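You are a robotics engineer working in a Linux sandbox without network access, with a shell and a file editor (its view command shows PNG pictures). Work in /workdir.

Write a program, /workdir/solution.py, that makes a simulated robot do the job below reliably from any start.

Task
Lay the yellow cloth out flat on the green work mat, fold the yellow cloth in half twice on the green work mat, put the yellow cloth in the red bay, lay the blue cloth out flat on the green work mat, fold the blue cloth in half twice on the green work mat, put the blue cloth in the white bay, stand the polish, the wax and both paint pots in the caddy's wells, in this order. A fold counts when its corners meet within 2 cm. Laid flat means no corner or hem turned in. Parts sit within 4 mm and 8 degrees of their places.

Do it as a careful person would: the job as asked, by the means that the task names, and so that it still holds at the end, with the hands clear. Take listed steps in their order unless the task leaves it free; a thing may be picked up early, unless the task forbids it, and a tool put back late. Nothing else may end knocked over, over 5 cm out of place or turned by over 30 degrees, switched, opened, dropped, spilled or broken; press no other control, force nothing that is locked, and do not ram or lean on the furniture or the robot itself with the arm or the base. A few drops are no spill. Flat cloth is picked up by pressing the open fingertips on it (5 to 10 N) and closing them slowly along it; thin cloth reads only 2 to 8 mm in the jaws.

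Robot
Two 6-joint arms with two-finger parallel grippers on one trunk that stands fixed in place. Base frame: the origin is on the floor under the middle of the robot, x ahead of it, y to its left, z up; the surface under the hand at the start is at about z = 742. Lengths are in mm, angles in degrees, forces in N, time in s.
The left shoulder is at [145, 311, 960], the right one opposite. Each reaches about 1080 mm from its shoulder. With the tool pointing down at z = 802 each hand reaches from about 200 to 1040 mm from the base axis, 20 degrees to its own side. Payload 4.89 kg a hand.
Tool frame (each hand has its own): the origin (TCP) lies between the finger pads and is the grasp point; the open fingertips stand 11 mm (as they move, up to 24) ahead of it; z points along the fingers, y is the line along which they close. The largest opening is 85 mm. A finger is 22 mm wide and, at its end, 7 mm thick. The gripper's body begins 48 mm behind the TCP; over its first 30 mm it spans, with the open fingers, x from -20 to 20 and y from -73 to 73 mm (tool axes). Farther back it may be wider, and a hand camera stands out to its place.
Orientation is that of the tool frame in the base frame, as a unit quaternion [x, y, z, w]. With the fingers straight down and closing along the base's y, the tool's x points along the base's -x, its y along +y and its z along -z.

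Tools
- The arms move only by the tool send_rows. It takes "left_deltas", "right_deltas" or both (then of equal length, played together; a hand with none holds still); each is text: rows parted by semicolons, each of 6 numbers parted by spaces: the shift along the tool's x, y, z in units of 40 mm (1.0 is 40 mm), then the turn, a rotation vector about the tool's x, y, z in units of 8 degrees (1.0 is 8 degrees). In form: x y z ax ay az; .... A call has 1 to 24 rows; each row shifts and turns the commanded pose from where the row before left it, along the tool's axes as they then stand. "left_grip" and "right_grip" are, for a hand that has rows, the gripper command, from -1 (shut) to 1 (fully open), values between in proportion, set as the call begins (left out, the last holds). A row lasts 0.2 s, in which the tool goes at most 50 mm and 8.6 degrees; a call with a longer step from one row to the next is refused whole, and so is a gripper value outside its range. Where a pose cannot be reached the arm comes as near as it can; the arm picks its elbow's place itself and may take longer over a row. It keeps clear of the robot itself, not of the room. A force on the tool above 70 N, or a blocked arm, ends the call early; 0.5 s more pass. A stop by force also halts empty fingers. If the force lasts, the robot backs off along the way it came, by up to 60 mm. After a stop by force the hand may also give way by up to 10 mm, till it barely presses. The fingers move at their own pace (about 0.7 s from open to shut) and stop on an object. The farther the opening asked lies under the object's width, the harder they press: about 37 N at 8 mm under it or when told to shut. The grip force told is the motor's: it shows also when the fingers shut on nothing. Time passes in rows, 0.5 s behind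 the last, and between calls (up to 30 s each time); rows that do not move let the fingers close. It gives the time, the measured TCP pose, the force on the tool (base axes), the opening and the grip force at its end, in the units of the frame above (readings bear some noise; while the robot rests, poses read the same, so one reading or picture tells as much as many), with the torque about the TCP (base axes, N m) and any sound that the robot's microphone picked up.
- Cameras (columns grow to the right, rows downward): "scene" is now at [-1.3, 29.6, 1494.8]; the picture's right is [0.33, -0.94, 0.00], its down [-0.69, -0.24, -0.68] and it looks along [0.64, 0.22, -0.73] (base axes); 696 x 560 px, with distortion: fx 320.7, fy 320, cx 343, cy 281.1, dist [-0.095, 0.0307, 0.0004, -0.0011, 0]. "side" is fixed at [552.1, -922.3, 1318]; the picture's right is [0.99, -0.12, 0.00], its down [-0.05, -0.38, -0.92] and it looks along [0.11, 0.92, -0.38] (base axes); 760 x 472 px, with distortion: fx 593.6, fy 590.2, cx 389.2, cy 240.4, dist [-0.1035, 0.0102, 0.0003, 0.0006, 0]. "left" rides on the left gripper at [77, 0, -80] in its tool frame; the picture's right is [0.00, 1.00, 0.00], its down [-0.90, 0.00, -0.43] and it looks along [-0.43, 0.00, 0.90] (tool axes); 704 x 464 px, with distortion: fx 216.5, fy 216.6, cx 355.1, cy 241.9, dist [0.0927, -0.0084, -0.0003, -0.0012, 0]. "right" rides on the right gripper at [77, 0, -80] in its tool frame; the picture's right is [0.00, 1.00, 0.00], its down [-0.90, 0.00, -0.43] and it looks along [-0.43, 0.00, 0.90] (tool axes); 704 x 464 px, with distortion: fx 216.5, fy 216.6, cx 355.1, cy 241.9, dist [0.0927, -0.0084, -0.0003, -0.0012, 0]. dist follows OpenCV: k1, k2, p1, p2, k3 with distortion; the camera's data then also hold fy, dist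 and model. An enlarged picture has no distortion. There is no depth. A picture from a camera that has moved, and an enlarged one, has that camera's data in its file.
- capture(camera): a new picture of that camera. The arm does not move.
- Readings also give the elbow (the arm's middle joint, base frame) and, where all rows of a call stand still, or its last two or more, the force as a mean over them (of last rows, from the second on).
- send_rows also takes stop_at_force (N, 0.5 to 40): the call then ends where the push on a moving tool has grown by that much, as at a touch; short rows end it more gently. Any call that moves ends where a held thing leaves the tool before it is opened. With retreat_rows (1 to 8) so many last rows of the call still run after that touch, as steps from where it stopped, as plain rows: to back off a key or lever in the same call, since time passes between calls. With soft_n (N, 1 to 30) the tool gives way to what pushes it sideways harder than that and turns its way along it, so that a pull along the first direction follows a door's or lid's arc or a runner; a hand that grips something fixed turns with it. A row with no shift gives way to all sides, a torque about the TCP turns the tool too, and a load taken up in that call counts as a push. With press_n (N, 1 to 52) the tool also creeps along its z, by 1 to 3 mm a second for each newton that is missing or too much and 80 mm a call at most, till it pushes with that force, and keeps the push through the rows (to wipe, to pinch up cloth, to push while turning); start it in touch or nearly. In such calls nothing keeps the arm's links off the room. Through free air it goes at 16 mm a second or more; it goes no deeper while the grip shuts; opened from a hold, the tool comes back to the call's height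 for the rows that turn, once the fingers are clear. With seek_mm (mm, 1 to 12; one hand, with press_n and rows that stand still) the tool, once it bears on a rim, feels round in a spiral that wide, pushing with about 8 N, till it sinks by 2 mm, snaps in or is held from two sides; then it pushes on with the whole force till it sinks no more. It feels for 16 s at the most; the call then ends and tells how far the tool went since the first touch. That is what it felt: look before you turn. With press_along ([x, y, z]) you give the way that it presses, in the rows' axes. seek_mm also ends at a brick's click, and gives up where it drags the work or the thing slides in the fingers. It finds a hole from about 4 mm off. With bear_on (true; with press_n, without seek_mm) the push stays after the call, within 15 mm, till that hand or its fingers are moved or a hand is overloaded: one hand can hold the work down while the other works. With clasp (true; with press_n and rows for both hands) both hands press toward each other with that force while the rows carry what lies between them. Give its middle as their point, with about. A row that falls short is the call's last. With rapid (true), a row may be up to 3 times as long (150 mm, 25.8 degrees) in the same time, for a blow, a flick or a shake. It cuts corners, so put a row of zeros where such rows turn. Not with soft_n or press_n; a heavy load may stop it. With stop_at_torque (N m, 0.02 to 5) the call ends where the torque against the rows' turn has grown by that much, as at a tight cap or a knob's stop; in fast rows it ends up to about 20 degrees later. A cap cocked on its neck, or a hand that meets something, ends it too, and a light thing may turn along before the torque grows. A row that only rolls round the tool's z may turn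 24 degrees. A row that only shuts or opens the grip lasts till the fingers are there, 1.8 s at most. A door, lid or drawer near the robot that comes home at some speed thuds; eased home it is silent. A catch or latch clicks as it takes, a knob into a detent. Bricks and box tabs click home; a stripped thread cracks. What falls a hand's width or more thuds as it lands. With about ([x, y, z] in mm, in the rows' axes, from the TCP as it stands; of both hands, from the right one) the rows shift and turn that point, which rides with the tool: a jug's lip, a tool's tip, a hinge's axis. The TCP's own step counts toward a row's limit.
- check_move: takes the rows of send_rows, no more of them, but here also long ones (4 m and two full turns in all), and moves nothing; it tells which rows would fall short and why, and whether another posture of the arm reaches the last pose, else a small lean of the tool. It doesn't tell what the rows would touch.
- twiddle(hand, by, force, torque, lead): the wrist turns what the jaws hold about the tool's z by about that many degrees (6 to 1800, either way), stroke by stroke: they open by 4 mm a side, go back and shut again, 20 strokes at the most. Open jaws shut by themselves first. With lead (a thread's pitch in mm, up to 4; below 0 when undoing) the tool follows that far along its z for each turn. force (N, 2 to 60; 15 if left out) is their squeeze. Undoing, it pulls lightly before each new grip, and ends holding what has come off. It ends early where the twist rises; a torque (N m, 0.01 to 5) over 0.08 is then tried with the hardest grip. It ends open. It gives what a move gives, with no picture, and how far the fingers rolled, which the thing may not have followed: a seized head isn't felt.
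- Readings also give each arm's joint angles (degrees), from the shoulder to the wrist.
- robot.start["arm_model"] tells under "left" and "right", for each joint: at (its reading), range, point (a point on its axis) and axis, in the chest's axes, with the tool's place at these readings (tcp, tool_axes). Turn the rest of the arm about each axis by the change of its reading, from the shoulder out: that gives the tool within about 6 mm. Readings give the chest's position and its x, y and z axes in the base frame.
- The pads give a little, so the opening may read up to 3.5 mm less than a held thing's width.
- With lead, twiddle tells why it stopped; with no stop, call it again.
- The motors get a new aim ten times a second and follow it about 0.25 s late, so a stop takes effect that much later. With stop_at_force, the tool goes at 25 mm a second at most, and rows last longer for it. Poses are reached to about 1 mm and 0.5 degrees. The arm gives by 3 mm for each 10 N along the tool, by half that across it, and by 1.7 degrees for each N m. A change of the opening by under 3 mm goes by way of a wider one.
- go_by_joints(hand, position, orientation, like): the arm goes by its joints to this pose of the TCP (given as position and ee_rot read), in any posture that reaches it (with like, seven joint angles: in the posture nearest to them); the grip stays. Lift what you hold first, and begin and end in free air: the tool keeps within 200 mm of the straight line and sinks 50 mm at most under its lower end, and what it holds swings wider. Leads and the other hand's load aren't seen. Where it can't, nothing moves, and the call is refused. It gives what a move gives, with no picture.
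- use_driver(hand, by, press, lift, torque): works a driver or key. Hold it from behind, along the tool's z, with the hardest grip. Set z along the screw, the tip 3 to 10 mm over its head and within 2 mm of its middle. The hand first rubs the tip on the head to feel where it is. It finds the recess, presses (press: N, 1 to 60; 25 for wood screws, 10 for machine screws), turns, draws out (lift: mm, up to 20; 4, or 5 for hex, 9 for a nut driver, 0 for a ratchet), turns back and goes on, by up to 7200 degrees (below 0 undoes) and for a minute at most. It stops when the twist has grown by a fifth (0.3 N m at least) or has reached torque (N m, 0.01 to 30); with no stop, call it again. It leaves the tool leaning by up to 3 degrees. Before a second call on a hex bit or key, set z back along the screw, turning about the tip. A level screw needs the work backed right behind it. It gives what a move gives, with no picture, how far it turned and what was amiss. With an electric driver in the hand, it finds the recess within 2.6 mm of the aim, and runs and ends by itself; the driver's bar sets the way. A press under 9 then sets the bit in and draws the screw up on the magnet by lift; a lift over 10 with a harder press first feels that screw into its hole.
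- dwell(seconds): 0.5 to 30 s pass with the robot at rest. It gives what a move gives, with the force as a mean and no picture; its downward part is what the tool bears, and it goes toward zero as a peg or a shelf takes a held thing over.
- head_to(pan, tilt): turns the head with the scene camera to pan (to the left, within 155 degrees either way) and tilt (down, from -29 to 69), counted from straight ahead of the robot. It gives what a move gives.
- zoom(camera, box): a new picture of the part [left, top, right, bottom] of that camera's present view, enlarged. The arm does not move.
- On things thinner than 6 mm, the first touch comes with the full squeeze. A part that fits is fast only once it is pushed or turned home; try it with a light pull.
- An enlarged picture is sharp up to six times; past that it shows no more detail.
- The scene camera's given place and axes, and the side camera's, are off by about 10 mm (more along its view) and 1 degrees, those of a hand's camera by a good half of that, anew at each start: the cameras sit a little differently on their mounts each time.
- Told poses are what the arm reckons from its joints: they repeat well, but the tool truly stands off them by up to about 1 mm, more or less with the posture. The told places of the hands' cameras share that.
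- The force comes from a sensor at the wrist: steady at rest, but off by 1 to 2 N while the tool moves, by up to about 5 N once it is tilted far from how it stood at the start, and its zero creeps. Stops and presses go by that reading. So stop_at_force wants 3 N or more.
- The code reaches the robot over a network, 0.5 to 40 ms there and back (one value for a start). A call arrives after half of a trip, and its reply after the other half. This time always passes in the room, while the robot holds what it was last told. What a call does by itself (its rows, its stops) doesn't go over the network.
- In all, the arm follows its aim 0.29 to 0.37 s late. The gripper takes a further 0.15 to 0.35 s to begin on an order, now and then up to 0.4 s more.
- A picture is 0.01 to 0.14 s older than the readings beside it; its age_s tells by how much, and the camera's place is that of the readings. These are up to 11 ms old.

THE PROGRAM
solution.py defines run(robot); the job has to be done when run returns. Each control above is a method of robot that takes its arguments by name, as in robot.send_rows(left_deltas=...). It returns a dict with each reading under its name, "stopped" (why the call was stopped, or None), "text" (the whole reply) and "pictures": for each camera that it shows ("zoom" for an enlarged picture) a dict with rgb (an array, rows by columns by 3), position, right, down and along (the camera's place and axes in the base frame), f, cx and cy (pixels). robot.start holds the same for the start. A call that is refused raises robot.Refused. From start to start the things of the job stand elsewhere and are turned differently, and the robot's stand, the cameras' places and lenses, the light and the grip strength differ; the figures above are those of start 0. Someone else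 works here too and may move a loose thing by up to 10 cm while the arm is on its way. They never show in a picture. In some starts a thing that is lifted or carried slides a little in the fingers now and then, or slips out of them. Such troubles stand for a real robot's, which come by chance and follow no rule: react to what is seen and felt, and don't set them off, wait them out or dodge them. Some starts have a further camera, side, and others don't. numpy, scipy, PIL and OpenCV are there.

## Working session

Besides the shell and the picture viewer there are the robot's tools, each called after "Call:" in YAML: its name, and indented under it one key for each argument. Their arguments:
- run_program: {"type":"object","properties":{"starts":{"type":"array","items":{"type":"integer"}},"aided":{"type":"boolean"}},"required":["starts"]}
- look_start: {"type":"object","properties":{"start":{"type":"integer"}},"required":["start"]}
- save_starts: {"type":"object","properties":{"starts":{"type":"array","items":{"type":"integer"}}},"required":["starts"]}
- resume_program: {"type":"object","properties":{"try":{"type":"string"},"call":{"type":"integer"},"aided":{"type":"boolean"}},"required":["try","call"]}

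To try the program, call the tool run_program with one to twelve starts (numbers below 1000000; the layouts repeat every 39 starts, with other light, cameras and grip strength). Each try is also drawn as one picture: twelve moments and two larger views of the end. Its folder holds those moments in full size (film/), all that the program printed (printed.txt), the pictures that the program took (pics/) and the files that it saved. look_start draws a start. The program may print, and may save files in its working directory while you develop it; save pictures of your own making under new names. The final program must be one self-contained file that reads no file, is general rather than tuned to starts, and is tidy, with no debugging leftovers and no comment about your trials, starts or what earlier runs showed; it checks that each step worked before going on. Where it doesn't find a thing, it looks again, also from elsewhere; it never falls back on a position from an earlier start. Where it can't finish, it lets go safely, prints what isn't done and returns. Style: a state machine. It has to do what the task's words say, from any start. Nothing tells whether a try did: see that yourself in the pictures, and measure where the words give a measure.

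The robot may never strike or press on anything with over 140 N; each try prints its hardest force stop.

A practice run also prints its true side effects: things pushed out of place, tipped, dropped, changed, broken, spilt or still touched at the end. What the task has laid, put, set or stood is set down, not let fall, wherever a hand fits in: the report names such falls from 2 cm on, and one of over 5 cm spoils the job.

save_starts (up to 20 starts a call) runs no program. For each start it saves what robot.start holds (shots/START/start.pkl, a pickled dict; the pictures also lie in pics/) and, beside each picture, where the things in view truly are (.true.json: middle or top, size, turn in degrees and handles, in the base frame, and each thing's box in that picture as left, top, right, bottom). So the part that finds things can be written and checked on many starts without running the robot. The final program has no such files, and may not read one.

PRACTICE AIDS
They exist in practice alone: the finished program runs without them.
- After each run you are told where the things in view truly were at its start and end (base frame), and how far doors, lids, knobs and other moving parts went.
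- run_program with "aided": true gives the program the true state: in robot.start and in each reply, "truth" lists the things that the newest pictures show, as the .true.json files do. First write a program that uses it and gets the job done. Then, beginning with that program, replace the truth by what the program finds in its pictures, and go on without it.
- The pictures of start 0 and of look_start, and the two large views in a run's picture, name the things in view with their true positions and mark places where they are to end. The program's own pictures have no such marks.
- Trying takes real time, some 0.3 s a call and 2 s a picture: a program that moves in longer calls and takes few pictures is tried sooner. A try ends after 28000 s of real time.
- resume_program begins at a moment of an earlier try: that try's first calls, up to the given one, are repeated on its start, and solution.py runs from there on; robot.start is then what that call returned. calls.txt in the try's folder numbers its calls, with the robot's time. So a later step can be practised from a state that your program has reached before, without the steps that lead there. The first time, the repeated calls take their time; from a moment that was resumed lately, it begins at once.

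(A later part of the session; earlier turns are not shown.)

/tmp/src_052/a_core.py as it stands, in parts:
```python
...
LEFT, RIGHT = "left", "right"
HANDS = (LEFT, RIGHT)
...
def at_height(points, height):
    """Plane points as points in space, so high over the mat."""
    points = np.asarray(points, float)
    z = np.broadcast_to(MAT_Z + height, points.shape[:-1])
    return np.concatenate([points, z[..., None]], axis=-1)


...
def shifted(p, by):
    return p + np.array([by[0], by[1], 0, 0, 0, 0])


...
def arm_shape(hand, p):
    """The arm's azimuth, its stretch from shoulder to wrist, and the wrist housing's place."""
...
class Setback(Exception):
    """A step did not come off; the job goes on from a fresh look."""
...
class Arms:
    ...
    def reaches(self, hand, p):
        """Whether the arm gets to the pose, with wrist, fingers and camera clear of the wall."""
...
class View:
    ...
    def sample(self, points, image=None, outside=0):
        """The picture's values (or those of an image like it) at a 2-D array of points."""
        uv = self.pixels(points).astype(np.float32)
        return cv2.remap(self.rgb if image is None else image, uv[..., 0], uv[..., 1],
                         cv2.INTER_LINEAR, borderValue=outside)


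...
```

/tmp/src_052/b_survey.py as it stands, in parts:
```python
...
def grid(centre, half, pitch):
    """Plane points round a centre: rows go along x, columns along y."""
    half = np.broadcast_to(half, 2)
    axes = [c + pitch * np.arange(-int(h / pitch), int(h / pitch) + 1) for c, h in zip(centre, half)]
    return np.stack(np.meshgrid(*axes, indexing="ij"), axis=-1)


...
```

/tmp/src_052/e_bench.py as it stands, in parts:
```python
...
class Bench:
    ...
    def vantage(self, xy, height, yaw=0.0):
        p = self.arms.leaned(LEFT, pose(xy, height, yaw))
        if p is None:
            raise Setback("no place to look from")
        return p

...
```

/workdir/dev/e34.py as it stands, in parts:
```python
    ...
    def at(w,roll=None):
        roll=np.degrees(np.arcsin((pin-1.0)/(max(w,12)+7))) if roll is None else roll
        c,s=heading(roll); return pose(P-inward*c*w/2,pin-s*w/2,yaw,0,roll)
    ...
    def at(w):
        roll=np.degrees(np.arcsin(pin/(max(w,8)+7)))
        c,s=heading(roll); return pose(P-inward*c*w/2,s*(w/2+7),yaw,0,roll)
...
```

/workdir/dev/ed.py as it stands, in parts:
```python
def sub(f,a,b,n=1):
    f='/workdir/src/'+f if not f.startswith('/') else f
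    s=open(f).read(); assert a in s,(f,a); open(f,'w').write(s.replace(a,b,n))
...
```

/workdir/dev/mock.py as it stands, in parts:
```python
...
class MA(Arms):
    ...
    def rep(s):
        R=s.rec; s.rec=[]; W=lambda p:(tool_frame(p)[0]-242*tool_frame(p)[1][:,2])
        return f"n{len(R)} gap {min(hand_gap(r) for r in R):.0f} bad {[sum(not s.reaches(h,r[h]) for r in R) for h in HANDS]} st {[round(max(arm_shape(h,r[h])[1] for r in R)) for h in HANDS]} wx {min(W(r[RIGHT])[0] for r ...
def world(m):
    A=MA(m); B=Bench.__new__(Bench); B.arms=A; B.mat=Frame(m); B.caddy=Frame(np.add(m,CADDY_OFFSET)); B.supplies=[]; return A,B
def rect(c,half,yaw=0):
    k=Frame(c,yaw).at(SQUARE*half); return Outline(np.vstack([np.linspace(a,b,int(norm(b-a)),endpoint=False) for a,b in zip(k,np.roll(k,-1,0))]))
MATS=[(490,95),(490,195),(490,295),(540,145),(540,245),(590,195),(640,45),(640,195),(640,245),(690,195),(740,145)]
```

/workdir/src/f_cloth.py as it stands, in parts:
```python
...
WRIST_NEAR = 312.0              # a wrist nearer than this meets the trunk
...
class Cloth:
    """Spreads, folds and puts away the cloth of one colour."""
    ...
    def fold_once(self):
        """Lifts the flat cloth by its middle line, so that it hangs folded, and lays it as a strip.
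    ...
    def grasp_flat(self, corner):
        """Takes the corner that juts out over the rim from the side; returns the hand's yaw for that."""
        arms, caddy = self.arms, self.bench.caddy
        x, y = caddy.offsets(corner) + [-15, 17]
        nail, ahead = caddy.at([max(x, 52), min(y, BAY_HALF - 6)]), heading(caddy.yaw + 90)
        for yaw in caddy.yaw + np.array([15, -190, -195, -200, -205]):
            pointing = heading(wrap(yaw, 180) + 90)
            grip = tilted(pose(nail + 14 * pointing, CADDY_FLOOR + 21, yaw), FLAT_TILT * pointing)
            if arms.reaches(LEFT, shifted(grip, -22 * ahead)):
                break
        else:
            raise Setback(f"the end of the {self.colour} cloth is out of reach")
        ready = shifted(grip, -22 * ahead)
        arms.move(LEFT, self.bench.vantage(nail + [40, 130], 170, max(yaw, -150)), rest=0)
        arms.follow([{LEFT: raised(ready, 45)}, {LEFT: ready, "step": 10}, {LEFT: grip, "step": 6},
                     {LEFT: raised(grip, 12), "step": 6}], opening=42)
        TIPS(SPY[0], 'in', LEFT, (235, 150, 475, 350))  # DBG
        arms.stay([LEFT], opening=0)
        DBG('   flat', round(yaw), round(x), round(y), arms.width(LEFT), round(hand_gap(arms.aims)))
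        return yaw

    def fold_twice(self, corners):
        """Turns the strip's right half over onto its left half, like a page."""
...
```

```bash
cd /workdir && cat src/g_job.py dev/main.py dev/dbg.py dev/mk.sh dev/log.sh; cat /tmp/opt.py
```

```text
# ---------------------------------------------------------------- the job

def is_spread(outline):
    return outline.open > 0.84 and outline.sides[1::2].min() > 232 and outline.sides[::2].min() > 205


def is_flat(outline):
    return outline.open > 0.985 and np.abs(outline.sides - SIDE - 3).max() < 11 and outline.gaps.max() < 8.5


def is_strip(corners, gaps):
    sides = np.linalg.norm(np.diff(corners, axis=0), axis=1)
    return np.abs(sides - [240, 127]).max() < 14 and gaps[1:3].max() < 14


def is_square(outline):
    return np.abs(outline.sides - 125).max() < 14 and outline.gaps.max() < 12


class Job:
    """The state machine: each state is a method that does one step and returns the next state."""

    def __init__(self, robot):
        self.robot = robot
        self.arms = Arms(robot)
        self.bench = Bench(self.arms)
        self.cloths = [Cloth(self.bench, colour) for colour in BAYS]

    @property
    def cloth(self):
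        return self.cloths[0]

    def run(self):
        state, setbacks = self.survey, 0
        for _ in range(200):
            try:
                last = state  # DBG
                state = state()
                if NOTE(self, last, state): break  # DBG
            except (Setback, self.robot.Refused) as trouble:
                DBG('SETBACK', state.__name__, str(trouble)[:90], *[(self.arms.pose(h).round(), self.arms.width(h)) for h in HANDS])
                setbacks += 1
                state = self.recover
            if state is None or setbacks > 25:
                break

    def survey(self):
        self.bench.survey()
        return self.clear_mat

    def clear_mat(self):
        bench = self.bench
        if any(s.place is None for s in bench.supplies):
            bench.locate_supplies(bench.overviews())
        if not bench.in_the_way():
            return self.inspect
        bench.park(min(bench.in_the_way(), key=lambda s: (s.kind is not POLISH, -s.place[0])))
        return self.clear_mat

    def inspect(self):
        cloth = self.cloth
        outline = cloth.find()
        if cloth.sense and is_spread(outline):
            return self.smooth
        if is_flat(outline):
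            return self.fold_once
        return self.trail if self.bench.mat.offsets(outline.frame.centre)[1] > 280 else self.spread

    def trail(self):
        self.cloth.trail(*self.cloth.choose_point())
        return self.inspect

    def spread(self):
        choice = self.cloth.choose_pair()
        if choice is None:
            return self.trail
        self.cloth.spread(*choice)
        return self.inspect

    def smooth(self):
        self.cloth.smooth()
        return self.inspect

    def fold_once(self):
        self.bench.check_caddy()
        self.cloth.fold_once()
        return self.fold_twice

    def fold_twice(self):
        corners = self.cloth.look_at_strip()
        STRIP(self, corners)  # DBG
        if not is_strip(corners, self.cloth.outline.gaps):
            self.cloth.let_go([RIGHT])
            return self.inspect
        self.cloth.fold_twice(corners)
        return self.check_square

    def check_square(self):
        hands = np.mean([self.arms.pose(h)[:2] for h in HANDS], axis=0)
        outline = self.cloth.look(hands + [10, -55], 130, 200, 6)
        return self.put_away if outline and is_square(outline) else self.inspect

    def put_away(self):
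        self.cloth.put_away()
        return self.check_bay

    def check_bay(self):
        outline = self.cloth.look(self.cloth.bay().centre, 120, 200, 10)
        NOTE(self, self.check_bay, self.check_bay); DBG('   bay', outline and (self.cloth.bay().offsets(outline.rim).min(0), self.cloth.bay().offsets(outline.rim).max(0)))  # DBG
        self.cloths.pop(0)
        return self.inspect if self.cloths else self.stow

    def stow(self):
        bench = self.bench
        supply = next((s for s in bench.supplies if not s.stowed), None)
        if supply is None:
            return None
        if supply.place is None:
            bench.locate_supplies(bench.overviews())
        if supply.place is None:
            raise Setback(f"the {supply.kind.name} is not to be seen")
        bench.stow(supply)
        return self.stow

    def recover(self):
        """Sets down what the hands hold, and lets go of it."""
        arms, mat = self.arms, self.bench.mat
        if self.bench.caddy is None:
            return self.survey
        shut = {h: arms.pose(h) for h in HANDS if arms.width(h) < 15}
        if any(arms.width(h) > 0.5 and p[2] > 25 for h, p in shut.items()):
            room = min(min(mat.offsets(p[:2])[0] + 150, p[2]) for p in shut.values())
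            arms.follow([{h: np.r_[p[:2] - turned([max(room, 0), 0], mat.yaw), 25, p[3:]] for h, p in shut.items()}], step=20)
        for hand in HANDS:
            if arms.width(hand) < 60:
                self.cloths[0].let_go([hand], arms.width(hand) + 22) if self.cloths else arms.stay([hand], 2, opening=arms.width(hand) + 15)
        return self.clear_mat if self.cloths else self.stow
def run(robot):
    Job(Spy(robot)).run()

import pickle, time
np.set_printoptions(suppress=True, precision=1, linewidth=200)
class Spy:
    """dev wrapper: counts calls, keeps truth, saves pictures"""
    def __init__(s, robot):
        SPY.append(s); s._r=robot; s.start=robot.start; s.Refused=robot.Refused; s.calls=0; s.truth={}; s.last=dict(robot.start); s.pots=[]
        s._note(robot.start,'start')
        if 'left_position' not in s.start:
            s.start=dict(s.dwell(seconds=0.5))
    def _note(s,rep,name):
        s.last.update(rep)
        T=rep.get('truth') or []
        for t in T: s.truth[t['name']]=t
        if T: s.pots=[t for t in T if t['name']=='paint pot'] or s.pots
        for c,p in (rep.get('pictures') or {}).items():
            d=dict(p); d['rgb']=cv2.imencode('.png',np.ascontiguousarray(p['rgb'][...,::-1]))[1]
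            d['truth']=dict(s.truth); d['pots']=s.pots; d['tag']=getattr(s,'tag','') if 'tag' in s.__dict__ else ''
            d['readings']={k:v for k,v in s.last.items() if k.startswith(('left_','right_','time'))}
            pickle.dump(d,open(f'c{s.calls:04d}_{c}.pkl','wb'))
    def __getattr__(s,n):
        f=getattr(s._r,n)
        def g(**kw):
            rep=f(**kw); s.calls+=1; s._note(rep,n)
            if n=='send_rows':
                o={k:v for k,v in kw.items() if 'deltas' not in k}
                for h in HANDS:
                    if h+'_deltas' in kw:
                        r=np.array([x.split() for x in kw[h+'_deltas'].split(';')],float)
                        print(s.calls,rep['time_s'],h[0],len(r),r[:,:3].sum(0)*40,o,'->',np.array(rep[h+'_position'])-[0,0,766],'F',rep[h+'_wrist_force'],'m',rep.get(h+'_mean force',[0,0,'-'])[2],'w',rep[h+'_width'],(rep['stopped'] or '')[:60],file=TRACE,flush=True)
                x=[l for l in rep['text'].split('\n') if l and not l.startswith(('left_','right_','chest','head','time','stops so')) and 'joints allow' not in l and 'as was asked' not in l]
                if x: DBG('      TEXT',x)
            return rep
        return g
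    def st(s,h,tag=''):
        L=s.last; print(tag,'c',s.calls,'t',L['time_s'],h[0],L[h+'_position'],'F',L[h+'_wrist_force'],'w',L[h+'_width'])
    def cl(s,n='yellow cloth',tag=''):
        t=s.truth[n]; print('   ',tag,'c',s.calls,np.array(t['own_corners']).astype(int).tolist(),t['lies_open'],t['top_z']); return np.array(t['own_corners'])
LOG=open('log.txt','w')
SPY=[]; TRACE=open('trace.txt','w')
def DBG(*a):
    s=SPY[0] if SPY else None
    print(f'[{s.calls} {s.last["time_s"]:.0f}s]' if s else '',*a,file=LOG,flush=True)
def TIPS(S,tag,hand='left',box=(280,205,430,345)):
    S.tag='t '+tag; S.zoom(camera=hand,box=list(box)); S.tag=''
def OC(S,col='yellow'):
    return np.array(S.truth[col+' cloth']['own_corners'])-[0,0,742]
def pairs(c):
    D=np.linalg.norm(c[:,None]-c,axis=-1); return np.array([D[0,1],D[1,2],D[2,3],D[3,0],D[0,2],D[1,3]]).round().astype(int)
def TRUE(C,tag):
    S=SPY[0]; TIPS(S,tag); TIPS(S,tag,'right')
    if C.colour+' cloth' in S.truth: c=OC(S,C.colour); DBG('  ',tag,[C.arms.width(h) for h in HANDS],pairs(c),'z',c[:,2])
def NOTE(J,last,nxt):
    S=SPY[0]; B=J.bench; n=last.__name__
    pickle.dump((B.eye.mount,B.mat.centre,B.mat.yaw,B.caddy.centre,B.caddy.yaw,[s.place for s in B.supplies]),open('state.pk' if J.cloths else 'state2.pk','wb')) if B.caddy else 0
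    if J.cloths and J.cloth.outline and (n in('inspect','check_square') or last==nxt and n=='check_bay'):
        o=J.cloth.outline; t=S.truth.get(J.cloth.colour+' cloth')
        DBG(J.cloth.colour[0].upper(),n,'>',nxt.__name__,f'{o.open:.2f}',*((o.sides.round(),o.gaps.round()) if o.open>.85 or n!='inspect' else ()),'T',*((t['lies_open'],pairs(OC(S,J.cloth.colour)) if o.open>.85 or n!='inspect' else '') if t else ()))
    t=S.truth.get('polishing caddy')
    if t:
        c=np.array(t['centre'][:2])
        if not CAD or norm(CAD[-1]-c)>2: CAD.append(c); len(CAD)>1 and DBG('   CADDY moved',c-CAD[-2],'in',n,'believed',B.caddy.centre-c)
    if n=='stow': DBG('stow',[s.stowed for s in B.supplies])
    return S.last['time_s']>TMAX or STOP(J,n,nxt and nxt.__name__)
CAD=[]
def STRIP(J,k):
    S=SPY[0]; C=J.cloth; K=J.bench.caddy; t=C.colour+' cloth' in S.truth
    DBG('   strip',K.offsets(k).ravel().round(),np.linalg.norm(np.diff(k,axis=0),axis=1).round(),C.outline.gaps[1:].round(),*(('T',np.sort(pairs(OC(S,C.colour)))[:2],np.c_[K.offsets(OC(S,C.colour)[:,:2]),OC(S,C.colour)[:,2]].round().ravel()) if t else ()))
TMAX=1100; STOP=lambda J,a,b:False
def IMB(C,G,k):
    A=C.arms; m={h:(tool_frame(A.pose(h))[1].T@A.readings[h+'_moment'])[0] for h in G}
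    C.imb={h:round(100*(m[h]-C.imb[h])) for h in G} if k else m
#!/bin/bash
cd /workdir; cat src/*.py dev/dbg.py "$@" > solution.py; python3 -m pyflakes solution.py 2>/dev/null | head; python3 -c "import ast;ast.parse(open('/workdir/solution.py').read())"; date
#!/bin/bash
for r in /workdir/runs/$1*; do echo "== $(basename $r)"; sed 's/np.float64(\([^)]*\))/\1/g; s/array(\([^)]*\))/\1/g; s/\. /  /g; s/\.,/,/g; s/\.\]/]/g; s/  */ /g; s/\(\.[0-9][0-9]\)[0-9]*/\1/g' $r/log.txt | grep -E "${2:-.}" | cut -c1-${3:-220}; done
TMAX=1400
```

```bash
cd /workdir && cat src/c_things.py src/d_outline.py src/e_bench.py
```

```text
# ---------------------------------------------------------------- the caddy and its supplies

Kind = namedtuple("Kind", "name radius height lid grip band band_height")
POLISH = Kind("polish", 16.5, 88.0, 9.7, 30.0, "blue", 35.0)
WAX = Kind("wax", 22.0, 36.0, 22.0, 20.0, "green", 14.0)
POT = Kind("paint pot", 12.5, 40.0, 11.4, 20.0, "teal", 24.0)

CADDY_OFFSET = np.array([13.0, -192.0])         # where it usually stands in the mat's frame
CADDY_HALF = np.array([202.0, 88.0])
CADDY_TOP, CADDY_FLOOR = 20.0, 4.0
BAYS = {"yellow": np.array([-114.0, 0.0]), "blue": np.array([114.0, 0.0])}
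BAY_HALF = 83.0
WELLS = ((POLISH, 58.5), (WAX, -56.3), (POT, -13.8), (POT, 19.1))


def ring_score(image, radius):
    """For each pixel, how well the image's edges follow a circle round it (1 at best)."""
    level = np.log(cv2.GaussianBlur(image.astype(np.float32), (0, 0), 0.8) + 20)
    slope = cv2.Sobel(level, -1, 1, 0) + 1j * cv2.Sobel(level, -1, 0, 1)
    field = (slope ** 2).sum(axis=-1) / ((np.abs(slope) ** 2).sum(axis=-1) + 0.25)
    span = np.arange(-int(radius) - 3, int(radius) + 4)
    spot = span + 1j * span[:, None]
    ring = np.exp(-0.5 * (np.abs(spot) - radius) ** 2)
    kernel = ring / ring.sum() * np.exp(2j * np.angle(spot))
    return sum(cv2.filter2D(part(field).astype(np.float32), -1, part(kernel).astype(np.float32))
               for part in (np.real, np.imag))


def disc_mean(values, radius):
    disc = cv2.getStructuringElement(cv2.MORPH_ELLIPSE, (2 * int(radius) + 1,) * 2)
    return cv2.filter2D(values.astype(np.float32), -1, disc / disc.sum())


def supply_score(view, kind, points, pitch):
    """How well the picture fits such a thing standing at each point, and where it can tell."""
    tops = at_height(points, kind.height)
    top = view.sample(tops)
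    _, saturation, value = cv2.split(cv2.cvtColor(top.astype(np.float32), cv2.COLOR_RGB2HSV))
    if kind.name == POLISH.name:
        lid_like = value < 55
    else:
        lid_like = (saturation < 0.3) & ~colour_mask(top, "green") & (value > 50)
    score = np.maximum(ring_score(top, kind.lid / pitch), 0) * disc_mean(lid_like, 0.85 * kind.lid / pitch)
    toward = view.place[:2] - points
    distance = np.linalg.norm(toward, axis=-1, keepdims=True) + 1e-6
    side = view.sample(at_height(points + kind.radius * toward / distance, kind.band_height))
    banded = disc_mean(colour_mask(side, kind.band), 2 / pitch)
    aslant = np.clip(((distance[..., 0] - kind.radius) / (view.place[2] - MAT_Z) - 0.12) / 0.15, 0, 1)
    score *= 1 - 0.55 * aslant * (1 - np.minimum(2 * banded, 1))
    return score, disc_mean(view.shows(tops), kind.lid / pitch + 2) > 0.99


def summit(score, points, pitch):
    """The place of a score's highest hill."""
    near = np.linalg.norm(points - points.reshape(-1, 2)[score.argmax()], axis=-1) < 4 * pitch
    weight = np.maximum(score - 0.8 * score.max(), 0) * near
    return (points * weight[..., None]).sum(axis=(0, 1)) / weight.sum()


def find_supply(views, kind, centre, half, pitch, taken=()):
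    """Where near the centre a thing of that kind stands, outside the taken (place, radius) discs."""
    points = grid(centre, np.add(half, kind.lid + 5), pitch)
    scores, shown = map(np.array, zip(*(supply_score(v, kind, points, pitch) for v in views)))
    score = (scores * shown).sum(axis=0) / np.maximum(shown.sum(axis=0), min(len(views), 2))
    for place, radius in taken:
        score[np.linalg.norm(points - place, axis=-1) < radius + 0.6 * kind.radius] = 0
    return summit(score, points, pitch) if score.max() > 0.25 else None


def find_well(view, kind, near, half):
    """The mouth of the empty well for that kind."""
    pitch = 0.5
    points = grid(near, half + kind.radius + 5, pitch)
    score = ring_score(view.sample(at_height(points, CADDY_TOP - 1)), (kind.radius + 1) / pitch)
    score[np.linalg.norm(points - near, axis=-1) > half] = 0
    return summit(score, points, pitch) if score.max() > 0.2 else None


def caddy_by_wells(view, near):
    """The frame of the caddy by its two large wells, while they are empty."""
    wells = [find_well(view, kind, near.at([0, y]), 15) for kind, y in WELLS[:2]]
    if wells[0] is None or wells[1] is None:
        return None
    yaw = bearing(wells[0] - wells[1]) - 90
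    caddy = Frame(wells[0] - turned([0, WELLS[0][1]], yaw), yaw)
    return caddy if norm(caddy.at([0, WELLS[1][1]]) - wells[1]) < 4 else None


def find_caddy(view, near):
    """The frame of the caddy: roughly by the red bay, then by the wells."""
    points = grid(near.at(BAYS["yellow"]), 220, 2.0)
    red = colour_mask(view.sample(at_height(points, CADDY_TOP / 2)), "red")
    red = cv2.morphologyEx(red.astype(np.uint8), cv2.MORPH_OPEN, np.ones((3, 3))) > 0
    bay = largest_patch(disc_mean(red, 25) > 0.01) & red
    if bay.sum() < 300:
        return caddy_by_wells(view, near)
    centre, _, angle = cv2.minAreaRect(points[bay].astype(np.float32))
    yaw = near.yaw + wrap(angle - near.yaw, 90)
    return caddy_by_wells(view, Frame(centre - turned(BAYS["yellow"], yaw), yaw)) or caddy_by_wells(view, near)


# ---------------------------------------------------------------- a cloth's outline

SIDE = 250.0
Vertex = namedtuple("Vertex", "index place inward angle corner")


def ramp(value, zero, one):
    return float(np.clip((value - zero) / (one - zero), 0, 1))


def cloth_rim(view, colour, centre, half, caddy, height=2.0):
    """The rim of the largest patch of that colour: anticlockwise, a point to each mm."""
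    points = grid(centre, half, 1.0)
    top = cv2.GaussianBlur(view.sample(at_height(points, height), balanced(view.rgb)), (0, 0), 0.8)
    over_caddy = (np.abs(caddy.offsets(points)) < CADDY_HALF + 12).all(axis=-1)
    mask = colour_mask(top, colour, np.where(over_caddy, 1.0, 0.55)).astype(np.uint8)
    mask = cv2.morphologyEx(cv2.medianBlur(mask, 3), cv2.MORPH_CLOSE, np.ones((3, 3)))
    mask = largest_patch(mask)
    if mask.sum() < 3000:
        return None
    contour = cv2.findContours(mask.astype(np.uint8), cv2.RETR_EXTERNAL, cv2.CHAIN_APPROX_NONE)[0][0]
    rim = gaussian_filter1d(points[contour[:, 0, 1], contour[:, 0, 0]], 1.0, axis=0, mode="wrap")
    if cv2.contourArea(rim.astype(np.float32), oriented=True) < 0:
        rim = rim[::-1]
    run = np.r_[0, np.cumsum(np.linalg.norm(np.diff(rim, axis=0), axis=1))]
    return np.column_stack([np.interp(np.arange(run[-1]), run, column) for column in rim.T])


class Outline:
    """What a cloth's rim, seen from above, tells about how it lies."""

    def __init__(self, rim):
        self.rim = rim
        self.contour = rim.astype(np.float32)
        self.open = cv2.contourArea(self.contour) / SIDE ** 2
        centre, size, angle = cv2.minAreaRect(self.contour)
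        self.frame = Frame(centre, wrap(angle, 90))
        self.half = np.abs(self.frame.offsets(rim)).max(axis=0)
        self.vertices = self._vertices()
        self.corners = self._corners()
        self.sides = np.linalg.norm(np.roll(self.corners, -1, axis=0) - self.corners, axis=1)
        self.gaps = np.array([max(-self.depth(corner), 0) for corner in self.corners])

    def _chords(self, near, far):
        def ahead(by):
            return np.roll(self.rim, -by, axis=0) @ [1, 1j]
        return ahead(-near) - ahead(-far), ahead(far) - ahead(near)

    def _turning(self, near, far):
        before, after = self._chords(near, far)
        return np.angle(after / before, deg=True)

    def _vertices(self):
        """The rim's points, each with how much it looks like one of the cloth's own corners."""
        turning, fine, wide = self._turning(0, 12), self._turning(1, 7), self._turning(4, 24)
        before, after = self._chords(3, 20)
        vertices = []
        for i in np.flatnonzero((turning > 24) & (turning == maximum_filter1d(turning, 29, mode="wrap"))):
            inward = 1j * (before[i] / abs(before[i]) + after[i] / abs(after[i]))
            corner = ramp(fine[i], 50, 75) * ramp(wide[i], 55, 78) * (0.4 + 0.6 * ramp(wide[i], 135, 108))
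            vertices.append(Vertex(i, self.rim[i], unit([inward.real, inward.imag]), 180 - wide[i], corner))
        return vertices

    def depth(self, point):
        """How far inside the rim a point lies."""
        return cv2.pointPolygonTest(self.contour, (float(point[0]), float(point[1])), True)

    def waviness(self, a, b):
        """How far the rim between two vertices strays from the straight line, on its straighter side."""
        gaps = np.roll(gap_to_segment(self.rim, a.place, b.place), -a.index)
        return min(part.max() for part in np.split(gaps, [(b.index - a.index) % len(gaps)]))

    def gap(self, point):
        return float(np.linalg.norm(self.rim - point, axis=1).min())

    def crossing(self, point, direction):
        """The rim's point next to a point, on the line through it in that direction."""
        offsets = np.abs(turned(self.rim - point, -bearing(direction)))
        return self.rim[(offsets @ [1, 8]).argmin()]

    def _corners(self):
        """Where the hems of a four-sided cloth meet or would meet, anticlockwise from the near right."""
        corners = self.frame.at(SQUARE * self.half)
        for corner in corners:
            rim = np.roll(self.rim, -np.linalg.norm(self.rim - corner, axis=1).argmin(), axis=0)
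            skip = int(min(8 + 1.5 * self.gap(corner), len(rim) / 12))
            span = len(rim) // 12
            (a, p), (b, q) = (cv2.fitLine(hem.astype(np.float32), cv2.DIST_L1, 0, 0.01, 0.01).reshape(2, 2)
                              for hem in (rim[skip:skip + span], rim[-skip - span:-skip]))
            if abs(across(a) @ b) > 0.8:
                corner[:] = p + a * ((q - p) @ across(b)) / (a @ across(b))
        return corners


# ---------------------------------------------------------------- the bench and its supplies

class Supply:
    def __init__(self, kind, well_y):
        self.kind, self.well_y = kind, well_y
        self.place = None
        self.stowed = False


class Bench:
    """Knows where the mat, the caddy and the supplies are, and handles the supplies."""

    def __init__(self, arms):
        self.arms = arms
        self.eye = Eye(arms)
        self.mat = self.caddy = None
        self.supplies = [Supply(kind, y) for kind, y in WELLS]

    def vantage(self, xy, height, yaw=0.0):
        p = self.arms.leaned(LEFT, pose(xy, height, yaw))
        if p is None:
            raise Setback("no place to look from")
        return p

    def aside(self):
        """Where the right hand waits, out of the left one's way and sight."""
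        return pose([430, self.mat.centre[1] - 420], 200, 50)

    def room_at(self, place):
        """Whether fingers can work there: on the table, clear of the caddy and of the supplies."""
        return (self.mat.offsets(place)[0] > 15 - MAT_HALF[0]
                and (np.abs(self.caddy.offsets(place)) - CADDY_HALF).max() > 35
                and all(norm(s.place - place) > s.kind.radius + 55 for s in self.loose()))

    def free_depth(self):
        """How far behind its middle the mat is free of supplies."""
        return min((self.mat.offsets(s.place)[0] - s.kind.radius for s in self.loose()), default=260.0)

    def overviews(self):
        views = []
        for offset, height, yaw in (((30, 120), 320, 0), ((20, 90), 320, 75), ((120, 140), 220, 0),
                                    ((20, 40), 320, -75), ((0, -130), 200, -90)):
            self.arms.travel({LEFT: self.vantage(self.mat.at(offset), height, yaw), RIGHT: RIGHT_REST}, 85)
            views.append(self.eye.whole())
        return views

    def survey(self):
        """Finds the mat, calibrates the camera on it, and finds the caddy and the supplies."""
        robot = self.arms.robot
        self.mat = find_mat(View(robot.capture(camera="scene")["pictures"]["scene"]))
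        for pan in (15, 40, -15):
            if self.mat is None:
                self.arms.travel({RIGHT: RIGHT_REST})
                robot.head_to(pan=pan, tilt=50)
                self.mat = find_mat(View(robot.capture(camera="scene")["pictures"]["scene"]))
        if self.mat is None:
            raise Setback("the mat is not to be seen")
        pictures = [view.picture for view in self.overviews()]
        self.eye.mount, self.mat, agreement = calibrate(pictures, self.mat)
        if agreement < 0.7:
            raise Setback("the pictures of the mat disagree")
        self.arms.wall_y = self.mat.centre[1] + WALL_OFFSET
        views = [View(picture, self.eye.mount) for picture in pictures]
        self.locate_caddy(views[::-1], Frame(self.mat.at(CADDY_OFFSET), self.mat.yaw))
        self.locate_supplies(views)

    def locate_caddy(self, views, near):
        for view in views:
            caddy = find_caddy(view, near)
            if caddy is not None:
                self.caddy = caddy
                return
        raise Setback("the caddy is not to be seen")

    def check_caddy(self):
        """Finds the caddy anew, in case it has been moved."""
        def views():
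            for offset, height in (((50, 50), 130), ((-20, 90), 220), ((60, 120), 280)):
                self.arms.travel({LEFT: self.vantage(self.caddy.at(offset), height), RIGHT: self.aside()}, 85)
                yield self.eye.whole()

        self.locate_caddy(views(), self.caddy)

    def loose(self):
        """The supplies that are known to stand outside the caddy."""
        return [s for s in self.supplies if not s.stowed and s.place is not None]

    def locate_supplies(self, views):
        taken = [(self.caddy.at([0, y]), 35) for _, y in WELLS]
        for supply in self.supplies:
            if not supply.stowed:
                supply.place = find_supply(views, supply.kind, self.mat.at([90, 150]), (310, 300), 1.5, taken)
                if supply.place is not None:
                    taken.append((supply.place, supply.kind.radius))

    def level(self, xy):
        """The height of the surface there: the caddy's floor, the mat or the table."""
        if (np.abs(self.caddy.offsets(xy)) < CADDY_HALF).all():
            return CADDY_FLOOR
        return 0.0 if (np.abs(self.mat.offsets(xy)) < MAT_HALF).all() else -2.0

    def sight(self, kind, near, yaw, half=25):
        """Looks closely for such a thing standing near a place."""
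        foot = self.level(near)
        top = foot + kind.height
        self.arms.travel({LEFT: self.vantage(near, top + 80, yaw)}, 85)
        view = self.eye.enlarged(near, half + kind.lid + 12, top)
        lifted = kind._replace(height=top, band_height=kind.band_height + foot)
        return find_supply([view], lifted, near, half, 0.7)

    def grips(self, supply, goal=None):
        """The pose to take a supply with most room for the fingers, and the same at the goal."""
        others = [s for s in self.loose() if s is not supply]
        choices = []
        for yaw in range(-120, 91, 15):
            ends = [pose(xy, self.level(xy) + supply.kind.grip + lift, yaw)
                    for lift in (0, 55) for xy in (supply.place, supply.place if goal is None else goal)]
            ends = self.arms.pitched(LEFT, ends, 24)
            if ends is None:
                continue
            jaws = supply.place + np.outer([-1, 1], heading(yaw + 90)) * (supply.kind.radius + 28)
            gaps = [gap_to_segment(s.place, *jaws) - s.kind.radius for s in others]
            gaps.extend((np.abs(self.caddy.offsets(jaws)) - CADDY_HALF).max(axis=1))
            choices.append((min(gaps + [35]) - 0.6 * abs(ends[0][4]) - 0.02 * abs(yaw), ends[:2]))
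        return max(choices, key=lambda choice: choice[0])[1] if choices else None

    def take(self, supply, goal=None):
        """Grips a supply where a last look finds it; returns the poses that grips() gives."""
        kind = supply.kind
        ends = self.grips(supply, goal)
        if ends is None:
            raise Setback(f"the {kind.name} is out of reach")
        supply.place = self.sight(kind, supply.place, ends[0][3])
        if supply.place is None:
            raise Setback(f"the {kind.name} is no longer where it was")
        grip = np.r_[supply.place, ends[0][2:]]
        self.arms.move(LEFT, raised(grip, kind.height - kind.grip + 10), opening=2 * kind.radius + 22)
        if self.arms.feel(LEFT, grip, 5, 5):
            raise Setback(f"the fingers met something beside the {kind.name}")
        self.arms.stay([LEFT], 2, opening=2 * kind.radius - 10)
        if not self.holds(kind):
            raise Setback(f"the fingers missed the {kind.name}")
        return grip, ends[1]

    def holds(self, kind):
        return abs(self.arms.width(LEFT) + 1 - 2 * kind.radius) < 4

    def carry_height(self, supply, start, goal):
        """How high a supply's foot must be to pass over what stands along a straight way."""
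        tops = [s.kind.height for s in self.loose() if s is not supply
                and gap_to_segment(s.place, start, goal) < s.kind.radius + supply.kind.radius + 24]
        way = np.linspace(start, goal, 30)
        if (np.abs(self.caddy.offsets(way)) < CADDY_HALF + supply.kind.radius + 15).all(axis=1).any():
            tops.append(CADDY_TOP + 14)
        return max(tops, default=0) + 8

    def let_go(self, kind):
        self.arms.stay([LEFT], 2, opening=2 * kind.radius + 14)
        self.arms.move(LEFT, raised(self.arms.pose(LEFT), kind.height - kind.grip + 12), step=20)

    def in_the_way(self):
        return [s for s in self.loose() if self.mat.offsets(s.place)[0] - s.kind.radius < WORK_FAR]

    def set_down(self, supply, offsets):
        """Stands a supply at the first of these places on the mat that is free and in reach."""
        spot = next((p for p in self.mat.at(offsets)
                     if all(norm(s.place - p) > 72 for s in self.loose() if s is not supply)
                     and self.arms.pitched(LEFT, [pose(p, 80)], 16) and self.grips(supply, p)), None)
        if spot is None:
            raise Setback(f"no room for the {supply.kind.name}")
        grip, goal = self.take(supply, spot)
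        lift = self.carry_height(supply, supply.place, spot)
        supply.place = None
        self.arms.follow([{LEFT: raised(grip, lift), "step": 20}, {LEFT: raised(goal, lift)},
                          {LEFT: raised(goal, 5), "step": 20}], step=30)
        self.arms.feel(LEFT, raised(goal, -1), 2, 4)
        at = self.arms.pose(LEFT)
        self.let_go(supply.kind)
        supply.place = self.sight(supply.kind, spot, goal[3])
        if supply.place is None:
            raise Setback(f"the {supply.kind.name} does not stand where it was put")
        aside = turned(supply.place - at[:2], -goal[3])
        DBG('  e', aside, goal[3:5])
        if norm(aside) < 4:
            self.eye.mount[0] -= 0.4 * aside[1]

    def park(self, supply):
        """Stands a supply behind the part of the mat that the cloths need."""
        def cost(offset):
            spot = self.mat.at(offset)
            return 2 * self.carry_height(supply, supply.place, spot) + 0.1 * norm(spot - supply.place) - offset[0]

        self.set_down(supply, sorted(itertools.product((275, 255, 240, 225), range(-130, 191, 80)), key=cost))

    def stow(self, supply):
        """Stands a supply in its well."""
        arms, kind, yaw = self.arms, supply.kind, self.caddy.yaw + 90
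        gate = self.caddy.at([75, CADDY_HALF[1] + 70])
        upright = self.grips(supply)
        if upright is None or upright[0][4]:
            self.set_down(supply, self.mat.offsets(gate) + [[0, 0], [0, 80], [-80, 0], [-80, 80]])
        well = self.caddy.at([0, supply.well_y])
        arms.travel({LEFT: self.vantage(well, CADDY_TOP + 80, yaw)}, 85)
        well = find_well(self.eye.enlarged(well, 45, CADDY_TOP), kind, well, 12)
        if well is None:
            raise Setback(f"the well for the {kind.name} is not to be seen")
        self.caddy.centre += well - self.caddy.at([0, supply.well_y])
        grip = self.take(supply)[0]
        ahead = (grip - arms.pose(LEFT))[:2] @ heading(grip[3])
        low = kind.grip + self.carry_height(supply, grip[:2], gate)
        high = max(low, kind.grip + CADDY_TOP + 20)
        supply.place = None
        arms.follow([{LEFT: pose(grip, low, grip[3]), "step": 20}, {LEFT: pose(gate, low, grip[3])},
                     {LEFT: pose(gate, low, yaw)}, {LEFT: pose(gate, high, yaw)},
                     {LEFT: pose(self.caddy.at([75, supply.well_y]), high, yaw)},
                     {LEFT: pose(well, high, yaw)}], step=35)
        self.insert(kind, pose(well - ahead * heading(yaw), kind.grip + CADDY_FLOOR, yaw))
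        self.let_go(kind)
        seen = self.sight(kind, well, yaw, 6)
        DBG('  seen', None if seen is None else seen - well)
        if seen is None or norm(seen - well) > 4:
            raise Setback(f"the {kind.name} does not stand in its well")
        supply.stowed = True

    def insert(self, kind, seated):
        """Lowers the held supply into a well, trying places round about while it meets the rim."""
        tries = [(1.8 * (i + j % 2 / 2), 1.5 * j) for i in range(-4, 5) for j in range(-1, 2)]
        for offset in sorted(tries, key=lambda o: np.hypot(o[0], 1.5 * o[1])):
            goal = shifted(seated, turned(offset, seated[3]))
            self.arms.move(LEFT, raised(goal, CADDY_TOP + 3), step=10)
            self.arms.feel(LEFT, goal, 2.5, 5)
            DBG('  ins', self.arms.pose(LEFT) - seated, self.arms.force(LEFT))
            if self.arms.pose(LEFT)[2] < seated[2] + 9:
                return
            self.arms.move(LEFT, raised(self.arms.pose(LEFT), 4), step=10, rest=0)
        raise Setback(f"the {kind.name} does not go into its well")
```

```bash
cd /workdir && cat dev/mock.py dev/ed.py dev/squares.py dev/seq.py; ls dev | tr '\n' ' '; ls runs | tail -30 | tr '\n' ' '
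```

```text
exec(open('/workdir/dev/sol.py').read())
DBG=lambda *a:None; TIPS=lambda *a:None; SPY=[type('S',(),{})()]
class MA(Arms):
    def __init__(s,m): s.wall_y=m[1]+545; s.aims={LEFT:pose([m[0],m[1]+100],300),RIGHT:pose([430,m[1]-420],200,50)}; s.rec=[]
    def width(s,h): return 2.0
    def force(s,h): return np.array([0,0,np.clip(6*(2.5-s.aims[h][2]),0,6)])
    def pose(s,h): return s.aims[h].copy()
    def _send(s,tracks,opening,options):
        for i in range(1,len(next(iter(tracks.values())))):
            s.aims.update({h:t[i] for h,t in tracks.items()}); s.rec.append(dict(s.aims))
    def rep(s):
        R=s.rec; s.rec=[]; W=lambda p:(tool_frame(p)[0]-242*tool_frame(p)[1][:,2])
        return f"n{len(R)} gap {min(hand_gap(r) for r in R):.0f} bad {[sum(not s.reaches(h,r[h]) for r in R) for h in HANDS]} st {[round(max(arm_shape(h,r[h])[1] for r in R)) for h in HANDS]} wx {min(W(r[RIGHT])[0] for r in R):.0f}"
def world(m):
    A=MA(m); B=Bench.__new__(Bench); B.arms=A; B.mat=Frame(m); B.caddy=Frame(np.add(m,CADDY_OFFSET)); B.supplies=[]; return A,B
def rect(c,half,yaw=0):
    k=Frame(c,yaw).at(SQUARE*half); return Outline(np.vstack([np.linspace(a,b,int(norm(b-a)),endpoint=False) for a,b in zip(k,np.roll(k,-1,0))]))
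MATS=[(490,95),(490,195),(490,295),(540,145),(540,245),(590,195),(640,45),(640,195),(640,245),(690,195),(740,145)]
def sub(f,a,b,n=1):
    f='/workdir/src/'+f if not f.startswith('/') else f
    s=open(f).read(); assert a in s,(f,a); open(f,'w').write(s.replace(a,b,n))
def between(f,a,b,new):
    f='/workdir/src/'+f if not f.startswith('/') else f
    s=open(f).read(); i=s.index(a); j=s.index(b,i+1) if b else len(s); open(f,'w').write(s[:i]+new+s[j:])
exec(open('/workdir/dev/sol.py').read())
import re
ims=[];lab=[]
for r in [r for p in sys.argv[1].split(',') for r in ([p] if os.path.isdir('/workdir/runs/'+p) else runs(p))]:
    st=pickle.load(open(f'/workdir/runs/{r}/state.pk','rb')); K=Frame(st[3],st[4])
    for l in open(f'/workdir/runs/{r}/log.txt'):
        if re.search('check_square >|check_bay >',l):
            c=int(l[1:].split()[0]); d=load(f'/workdir/runs/{r}/c{c:04d}_zoom.pkl'); col='blue' if 'blue' in d['tag'] else 'yellow'; t=d['truth'].get(col+' cloth'); v=View(d,st[0]); im=np.ascontiguousarray(d['rgb'][...,::-1])
            if t:
                C=np.array(t['own_corners']); print(r,c,np.c_[K.offsets(C[:,:2]),C[:,2]-742].round().astype(int).tolist())
                for i,p in enumerate(v.pixels(C)): cv2.circle(im,tuple(p.astype(int).tolist()),3,(255,0,255),1)
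            ims.append(im); lab.append(f"{r[4:]} c{c}")
cv2.imwrite('/tmp/m.png',montage(ims,int(sys.argv[2]),float(sys.argv[3]),lab))
import sys,glob,re
for r in sorted(glob.glob(f'/workdir/runs/{sys.argv[1]}*'),key=lambda r:int(r.split('start')[1])):
    out=[]
    for l in open(r+'/log.txt'):
        m=re.search(r'\] ([YB]) inspect > (\w+) ([\d.]+)(?: \[([^\]]*)\] \[([^\]]*)\])?',l)
        if m:
            g=max(map(float,m[5].split())) if m[5] else None
            out.append(f"{int(float(m[3])*100)}{'' if g is None else '/%d'%g}{(lambda c:c if m[1]==chr(89) else c.upper())(m[2][m[2][:2]==chr(115)+chr(109)])}")
    print(r.split('_')[-1],' '.join(out[:60]))
corners.py cstat.py dbg.py e1.py e10.py e11.py e12.py e13.py e14.py e15.py e16.py e17.py e18.py e19.py e2.py e20.py e21.py e22.py e23.py e24.py e25.py e26.py e27.py e28.py e29.py e3.py e30.py e31.py e32.py e33.py e34.py e4.py e5.py e6.py e7.py e8.py e9.py ed.py kin.py last.sh ld.py lib0.py lib1.py lib2.py lib3.py log.sh looks.py main.py mk.sh mock.py montage.py pick.py res.py seq.py sol.py squares.py tab.py tab2.py tagged.py tail.sh vis.py 045_start3 046_start3 047_start3 048_start3 049_start3 050_start3 051_start3 052_start0 052_start1 052_start10 052_start12 052_start17 052_start22 052_start3 052_start31 052_start37 052_start5 052_start7 052_start9 053_start9 054_start3 055_start3 056_start3 057_start3 058_start3 059_start3 060_start3 061_start3 062_start10 063_start10 
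```

```bash
cd /workdir && cat > /tmp/p.py <<'EOF'
exec(open('/workdir/dev/ed.py').read())
sub('f_cloth.py','''            if arms.reaches(LEFT, shifted(grip, -22 * ahead)):
                break
        else:
            raise Setback(f"the end of the {self.colour} cloth is out of reach")
        ready = shifted(grip, -22 * ahead)
''','''            ready = shifted(grip, -22 * ahead)
            if arms.reaches(LEFT, ready) and (yaw < -90 or arm_shape(LEFT, ready)[1] < 780):
                break
        else:
            raise Setback(f"the end of the {self.colour} cloth is out of reach")
''')
sub('d_outline.py','''class Outline:''','''def unevenness(view, frame, half):
    """The contrast of the strongest hem or crease that crosses a rectangle."""
    top = view.sample(at_height(frame.at(grid([0, 0], half, 0.5)), 8)).astype(np.float32)
    level = np.log(top.sum(axis=-1) + 10)
    return float(np.percentile(np.abs(cv2.GaussianBlur(level, (0, 0), 1.2) - cv2.GaussianBlur(level, (0, 0), 4)), 99.3))


class Outline:''')
EOF
python3 /tmp/p.py
cat > /tmp/t.py <<'EOF'
exec(open('/workdir/dev/mock.py').read())
IMB=lambda *a:None
for m in MATS:
    A,B=world(m); C=Cloth(B,'yellow'); C.imb={h:0 for h in HANDS}
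    hems_x = max(82, WRIST_NEAR + 312 - B.caddy.centre[0])
    C.outline=rect(B.mat.at([-20,80]),[127,127]); C.fold_once(); r1=A.rep()
    x0=hems_x+50-162; k=B.caddy.at([[x0+122,54],[x0+122,54+245],[x0-3,54+245]])
    ys=[]
    DBG=lambda *a:ys.append(a[1:3]) if 'flat' in a[0] else None
    A.aims[LEFT]=B.vantage(A.aims[RIGHT][:2]+[160,145],220)
    try:
        C.fold_twice(k); print(m,r1,'|',ys,A.rep())
    except Setback as e: print(m,e)
    DBG=lambda *a:None
EOF
python3 /tmp/t.py; cat dev/sol.py
```

```text
(490, 95) n86 gap 56 bad [0, 0] st [575, 646] wx 324 | [(-190, 116)] n100 gap 12 bad [0, 0] st [743, 573] wx 313
(490, 195) n86 gap 56 bad [0, 0] st [549, 702] wx 324 | [(15, 116)] n78 gap 20 bad [0, 0] st [733, 663] wx 313
(490, 295) n86 gap 56 bad [0, 0] st [538, 767] wx 324 | [(15, 116)] n78 gap 20 bad [0, 0] st [666, 756] wx 313
(540, 145) n85 gap 56 bad [0, 0] st [570, 682] wx 335 | [(15, 77)] n78 gap 20 bad [0, 0] st [777, 622] wx 324
(540, 245) n85 gap 56 bad [0, 0] st [552, 742] wx 335 | [(15, 77)] n78 gap 20 bad [0, 0] st [707, 714] wx 324
(590, 195) n85 gap 56 bad [0, 0] st [606, 750] wx 385 | [(15, 77)] n78 gap 20 bad [0, 0] st [779, 690] wx 374
(640, 45) n85 gap 56 bad [0, 0] st [692, 717] wx 435 | [(-205, 77)] n101 gap 21 bad [3, 0] st [807, 590] wx 424
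(640, 195) n85 gap 56 bad [0, 0] st [654, 790] wx 435 | [(-190, 77)] n100 gap 12 bad [0, 0] st [741, 714] wx 424
(640, 245) n85 gap 56 bad [0, 0] st [648, 804] wx 435 | [(-190, 77)] n100 gap 12 bad [0, 0] st [709, 758] wx 424
(690, 195) n85 gap 56 bad [0, 0] st [702, 800] wx 444 | [(-190, 77)] n100 gap 12 bad [0, 0] st [780, 741] wx 474
(740, 145) the end of the yellow cloth is out of reach
import glob,sys
sys.path.insert(0,'/workdir/dev')
exec(''.join(open(f).read() for f in sorted(glob.glob('/workdir/src/*.py'))))
from ld import *
from montage import montage
import os,pickle,json,time
np.set_printoptions(suppress=True, precision=1, linewidth=200)
def runs(p): return sorted([r for r in os.listdir('/workdir/runs') if r.startswith(p)],key=lambda r:(r[:3],int(r.split('start')[1].split('_')[0])))
def truth0(n):
    T={};pots=[]
    for f in glob.glob(f'/workdir/shots/{n%39}/pics/*.true.json'):
        J=json.load(open(f)); J=J if isinstance(J,list) else J.get('things',J)
        for t in J:
            T[t['name']]=t
            if t['name']=='paint pot' and t['centre'] not in [p['centre'] for p in pots]: pots.append(t)
    T['pots']=pots
    return T
def draw_outline(view,colour,centre,half=230,truth=None,scale=1.0,height=2.0):
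    g=grid(centre,half,1/scale); im=view.sample(at_height(g,height))[...,::-1].copy()
    P=lambda q:(int(round((q[1]-g[0,0,1])*scale)),int(round((q[0]-g[0,0,0])*scale)))
    rim=cloth_rim(view,colour,centre,half+60,Frame(np.add(truth['green work mat']['top'][:2],CADDY_OFFSET)),height); o=None
    if rim is not None:
        o=Outline(rim)
        for v in o.vertices:
            cv2.line(im,P(v.place-3*v.inward),P(v.place-12*v.inward),(0,0,255),1)
            cv2.putText(im,f'{v.corner*9.9:.0f}',P(v.place-20*v.inward+[4,-5]),0,.4,(255,255,255),1)
    if truth:
        for c in truth[colour+' cloth']['own_corners']: cv2.circle(im,P(c),4,(255,0,255),1)
    return im,o
```

```bash
cd /workdir && for r in 04 052 053; do dev/log.sh $r "flat |strip|check_square" 200; done | grep -B1 -v "==" | grep -v "^--" | head -70
```

```text
== 052_start10
[146 287s] strip [ 79 55 86 303 -43 305] [248 128] [1 4 2] T [ 4 20] [ 85 298 3 80 63 40 79 58 21 83 301 3]
[150 294s] flat 15 64 72 2.0 27
[158 314s] Y check_square > put_away 0.27 [133 127 133 129] [1 4 4 8] T 0.27 [14 4 8 3 10 12]
== 052_start17
[142 267s] strip [122 65 122 304 -6 305] [239 128] [6 4 1] T [ 7 12] [119 302 1 117 296 4 118 53 7 116 64 11]
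[146 274s] flat 15 107 82 1.2 27
[286 584s] strip [122 62 124 304 -6 306] [242 129] [7 4 1] T [ 6 28] [115 57 20 89 68 18 120 300 1 120 301 7]
[290 590s] flat 15 107 79 1.9 27
[298 610s] Y check_square > inspect 0.27 [132 134 131 132] [ 3 4 4 17] T 0.26 [30 28 3 23 25 28]
== 052_start22
[304 622s] strip [ 86 63 89 307 -41 307] [244 130] [4 3 4] T [ 7 26] [ 86 306 1 85 299 1 77 59 7 81 64 32]
[308 628s] flat 15 71 80 0.0 49
[515 1082s] strip [ 82 61 80 307 -42 308] [246 122] [2 3 8] T [2 9] [ 81 62 32 76 64 25 77 307 2 79 306 1]
[519 1088s] flat 14 67 78 0.0 42
== 052_start31
[691 1329s] strip [ 79 58 82 305 -44 307] [248 126] [5 6 1] T [ 4 11] [ 80 296 2 77 62 31 80 63 20 80 300 3]
[695 1336s] flat 15 64 75 2.0 25
[703 1356s] Y check_square > put_away 0.27 [132 133 132 126] [1 4 8 4] T 0.26 [16 6 13 4 16 13]
== 052_start37
[141 269s] strip [ 80 62 81 307 -45 307] [245 126] [0 2 2] T [2 5] [ 85 305 1 83 306 2 84 61 22 81 65 22]
[145 280s] flat -200 65 79 2.0 14
[154 303s] Y check_square > put_away 0.27 [133 135 130 127] [2 3 9 3] T 0.26 [ 2 12 12 7 14 6]
[440 922s] strip [ 81 54 81 304 -44 308] [250 126] [12 7 2] T [ 7 17] [ 78 65 7 76 64 24 79 292 3 78 299 1]
[444 934s] flat -200 66 71 1.7 17
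[453 957s] B check_square > put_away 0.26 [129 124 122 123] [2 2 3 0] T 0.25 [14 23 5 25 22 24]
== 052_start5
[229 461s] strip [ 66 47 81 307 -43 304] [261 124] [14 6 0] T [15 25] [ 64 59 5 64 286 0 76 307 4 69 62 19]
[364 780s] strip [ 77 61 87 304 -43 306] [243 130] [15 7 2] T [11 55] [ 84 296 6 83 294 17 78 70 7 35 104 14]
[454 987s] strip [ 79 58 85 307 -51 306] [249 136] [18 5 9] T [27 50] [ 28 69 22 75 71 5 83 298 18 59 304 8]
[537 1170s] strip [ 80 58 87 307 -43 306] [248 130] [0 8 2] T [ 3 16] [ 84 300 1 81 61 22 80 57 37 82 302 1]
[541 1177s] flat 15 65 75 2.0 26
[549 1197s] Y check_square > inspect 0.28 [130 140 136 128] [ 1 3 8 11] T 0.27 [10 12 19 2 20 10]
[634 1398s] strip [ 79 67 82 304 -42 308] [236 124] [5 3 1] T [ 8 15] [ 80 303 6 74 292 14 83 70 17 79 72 10]
[638 1405s] flat 15 64 84 2.0 24
== 052_start7
[122 237s] strip [118 74 126 309 -2 306] [235 128] [0 8 2] T [10 18] [119 303 9 121 297 1 113 62 5 121 66 21]
[126 244s] flat 15 103 91 2.0 24
[134 263s] Y check_square > put_away 0.27 [133 128 132 129] [1 2 4 7] T 0.26 [ 8 17 18 10 18 15]
[505 1049s] strip [126 66 127 308 3 308] [242 124] [10 5 2] T [1 8] [123 301 1 119 62 8 119 61 9 123 303 9]
[509 1056s] flat 15 111 83 8.2 30
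[517 1076s] B check_square > put_away 0.26 [135 138 129 124] [ 2 7 9 12] T 0.26 [ 97 104 21 3 22 98]
```

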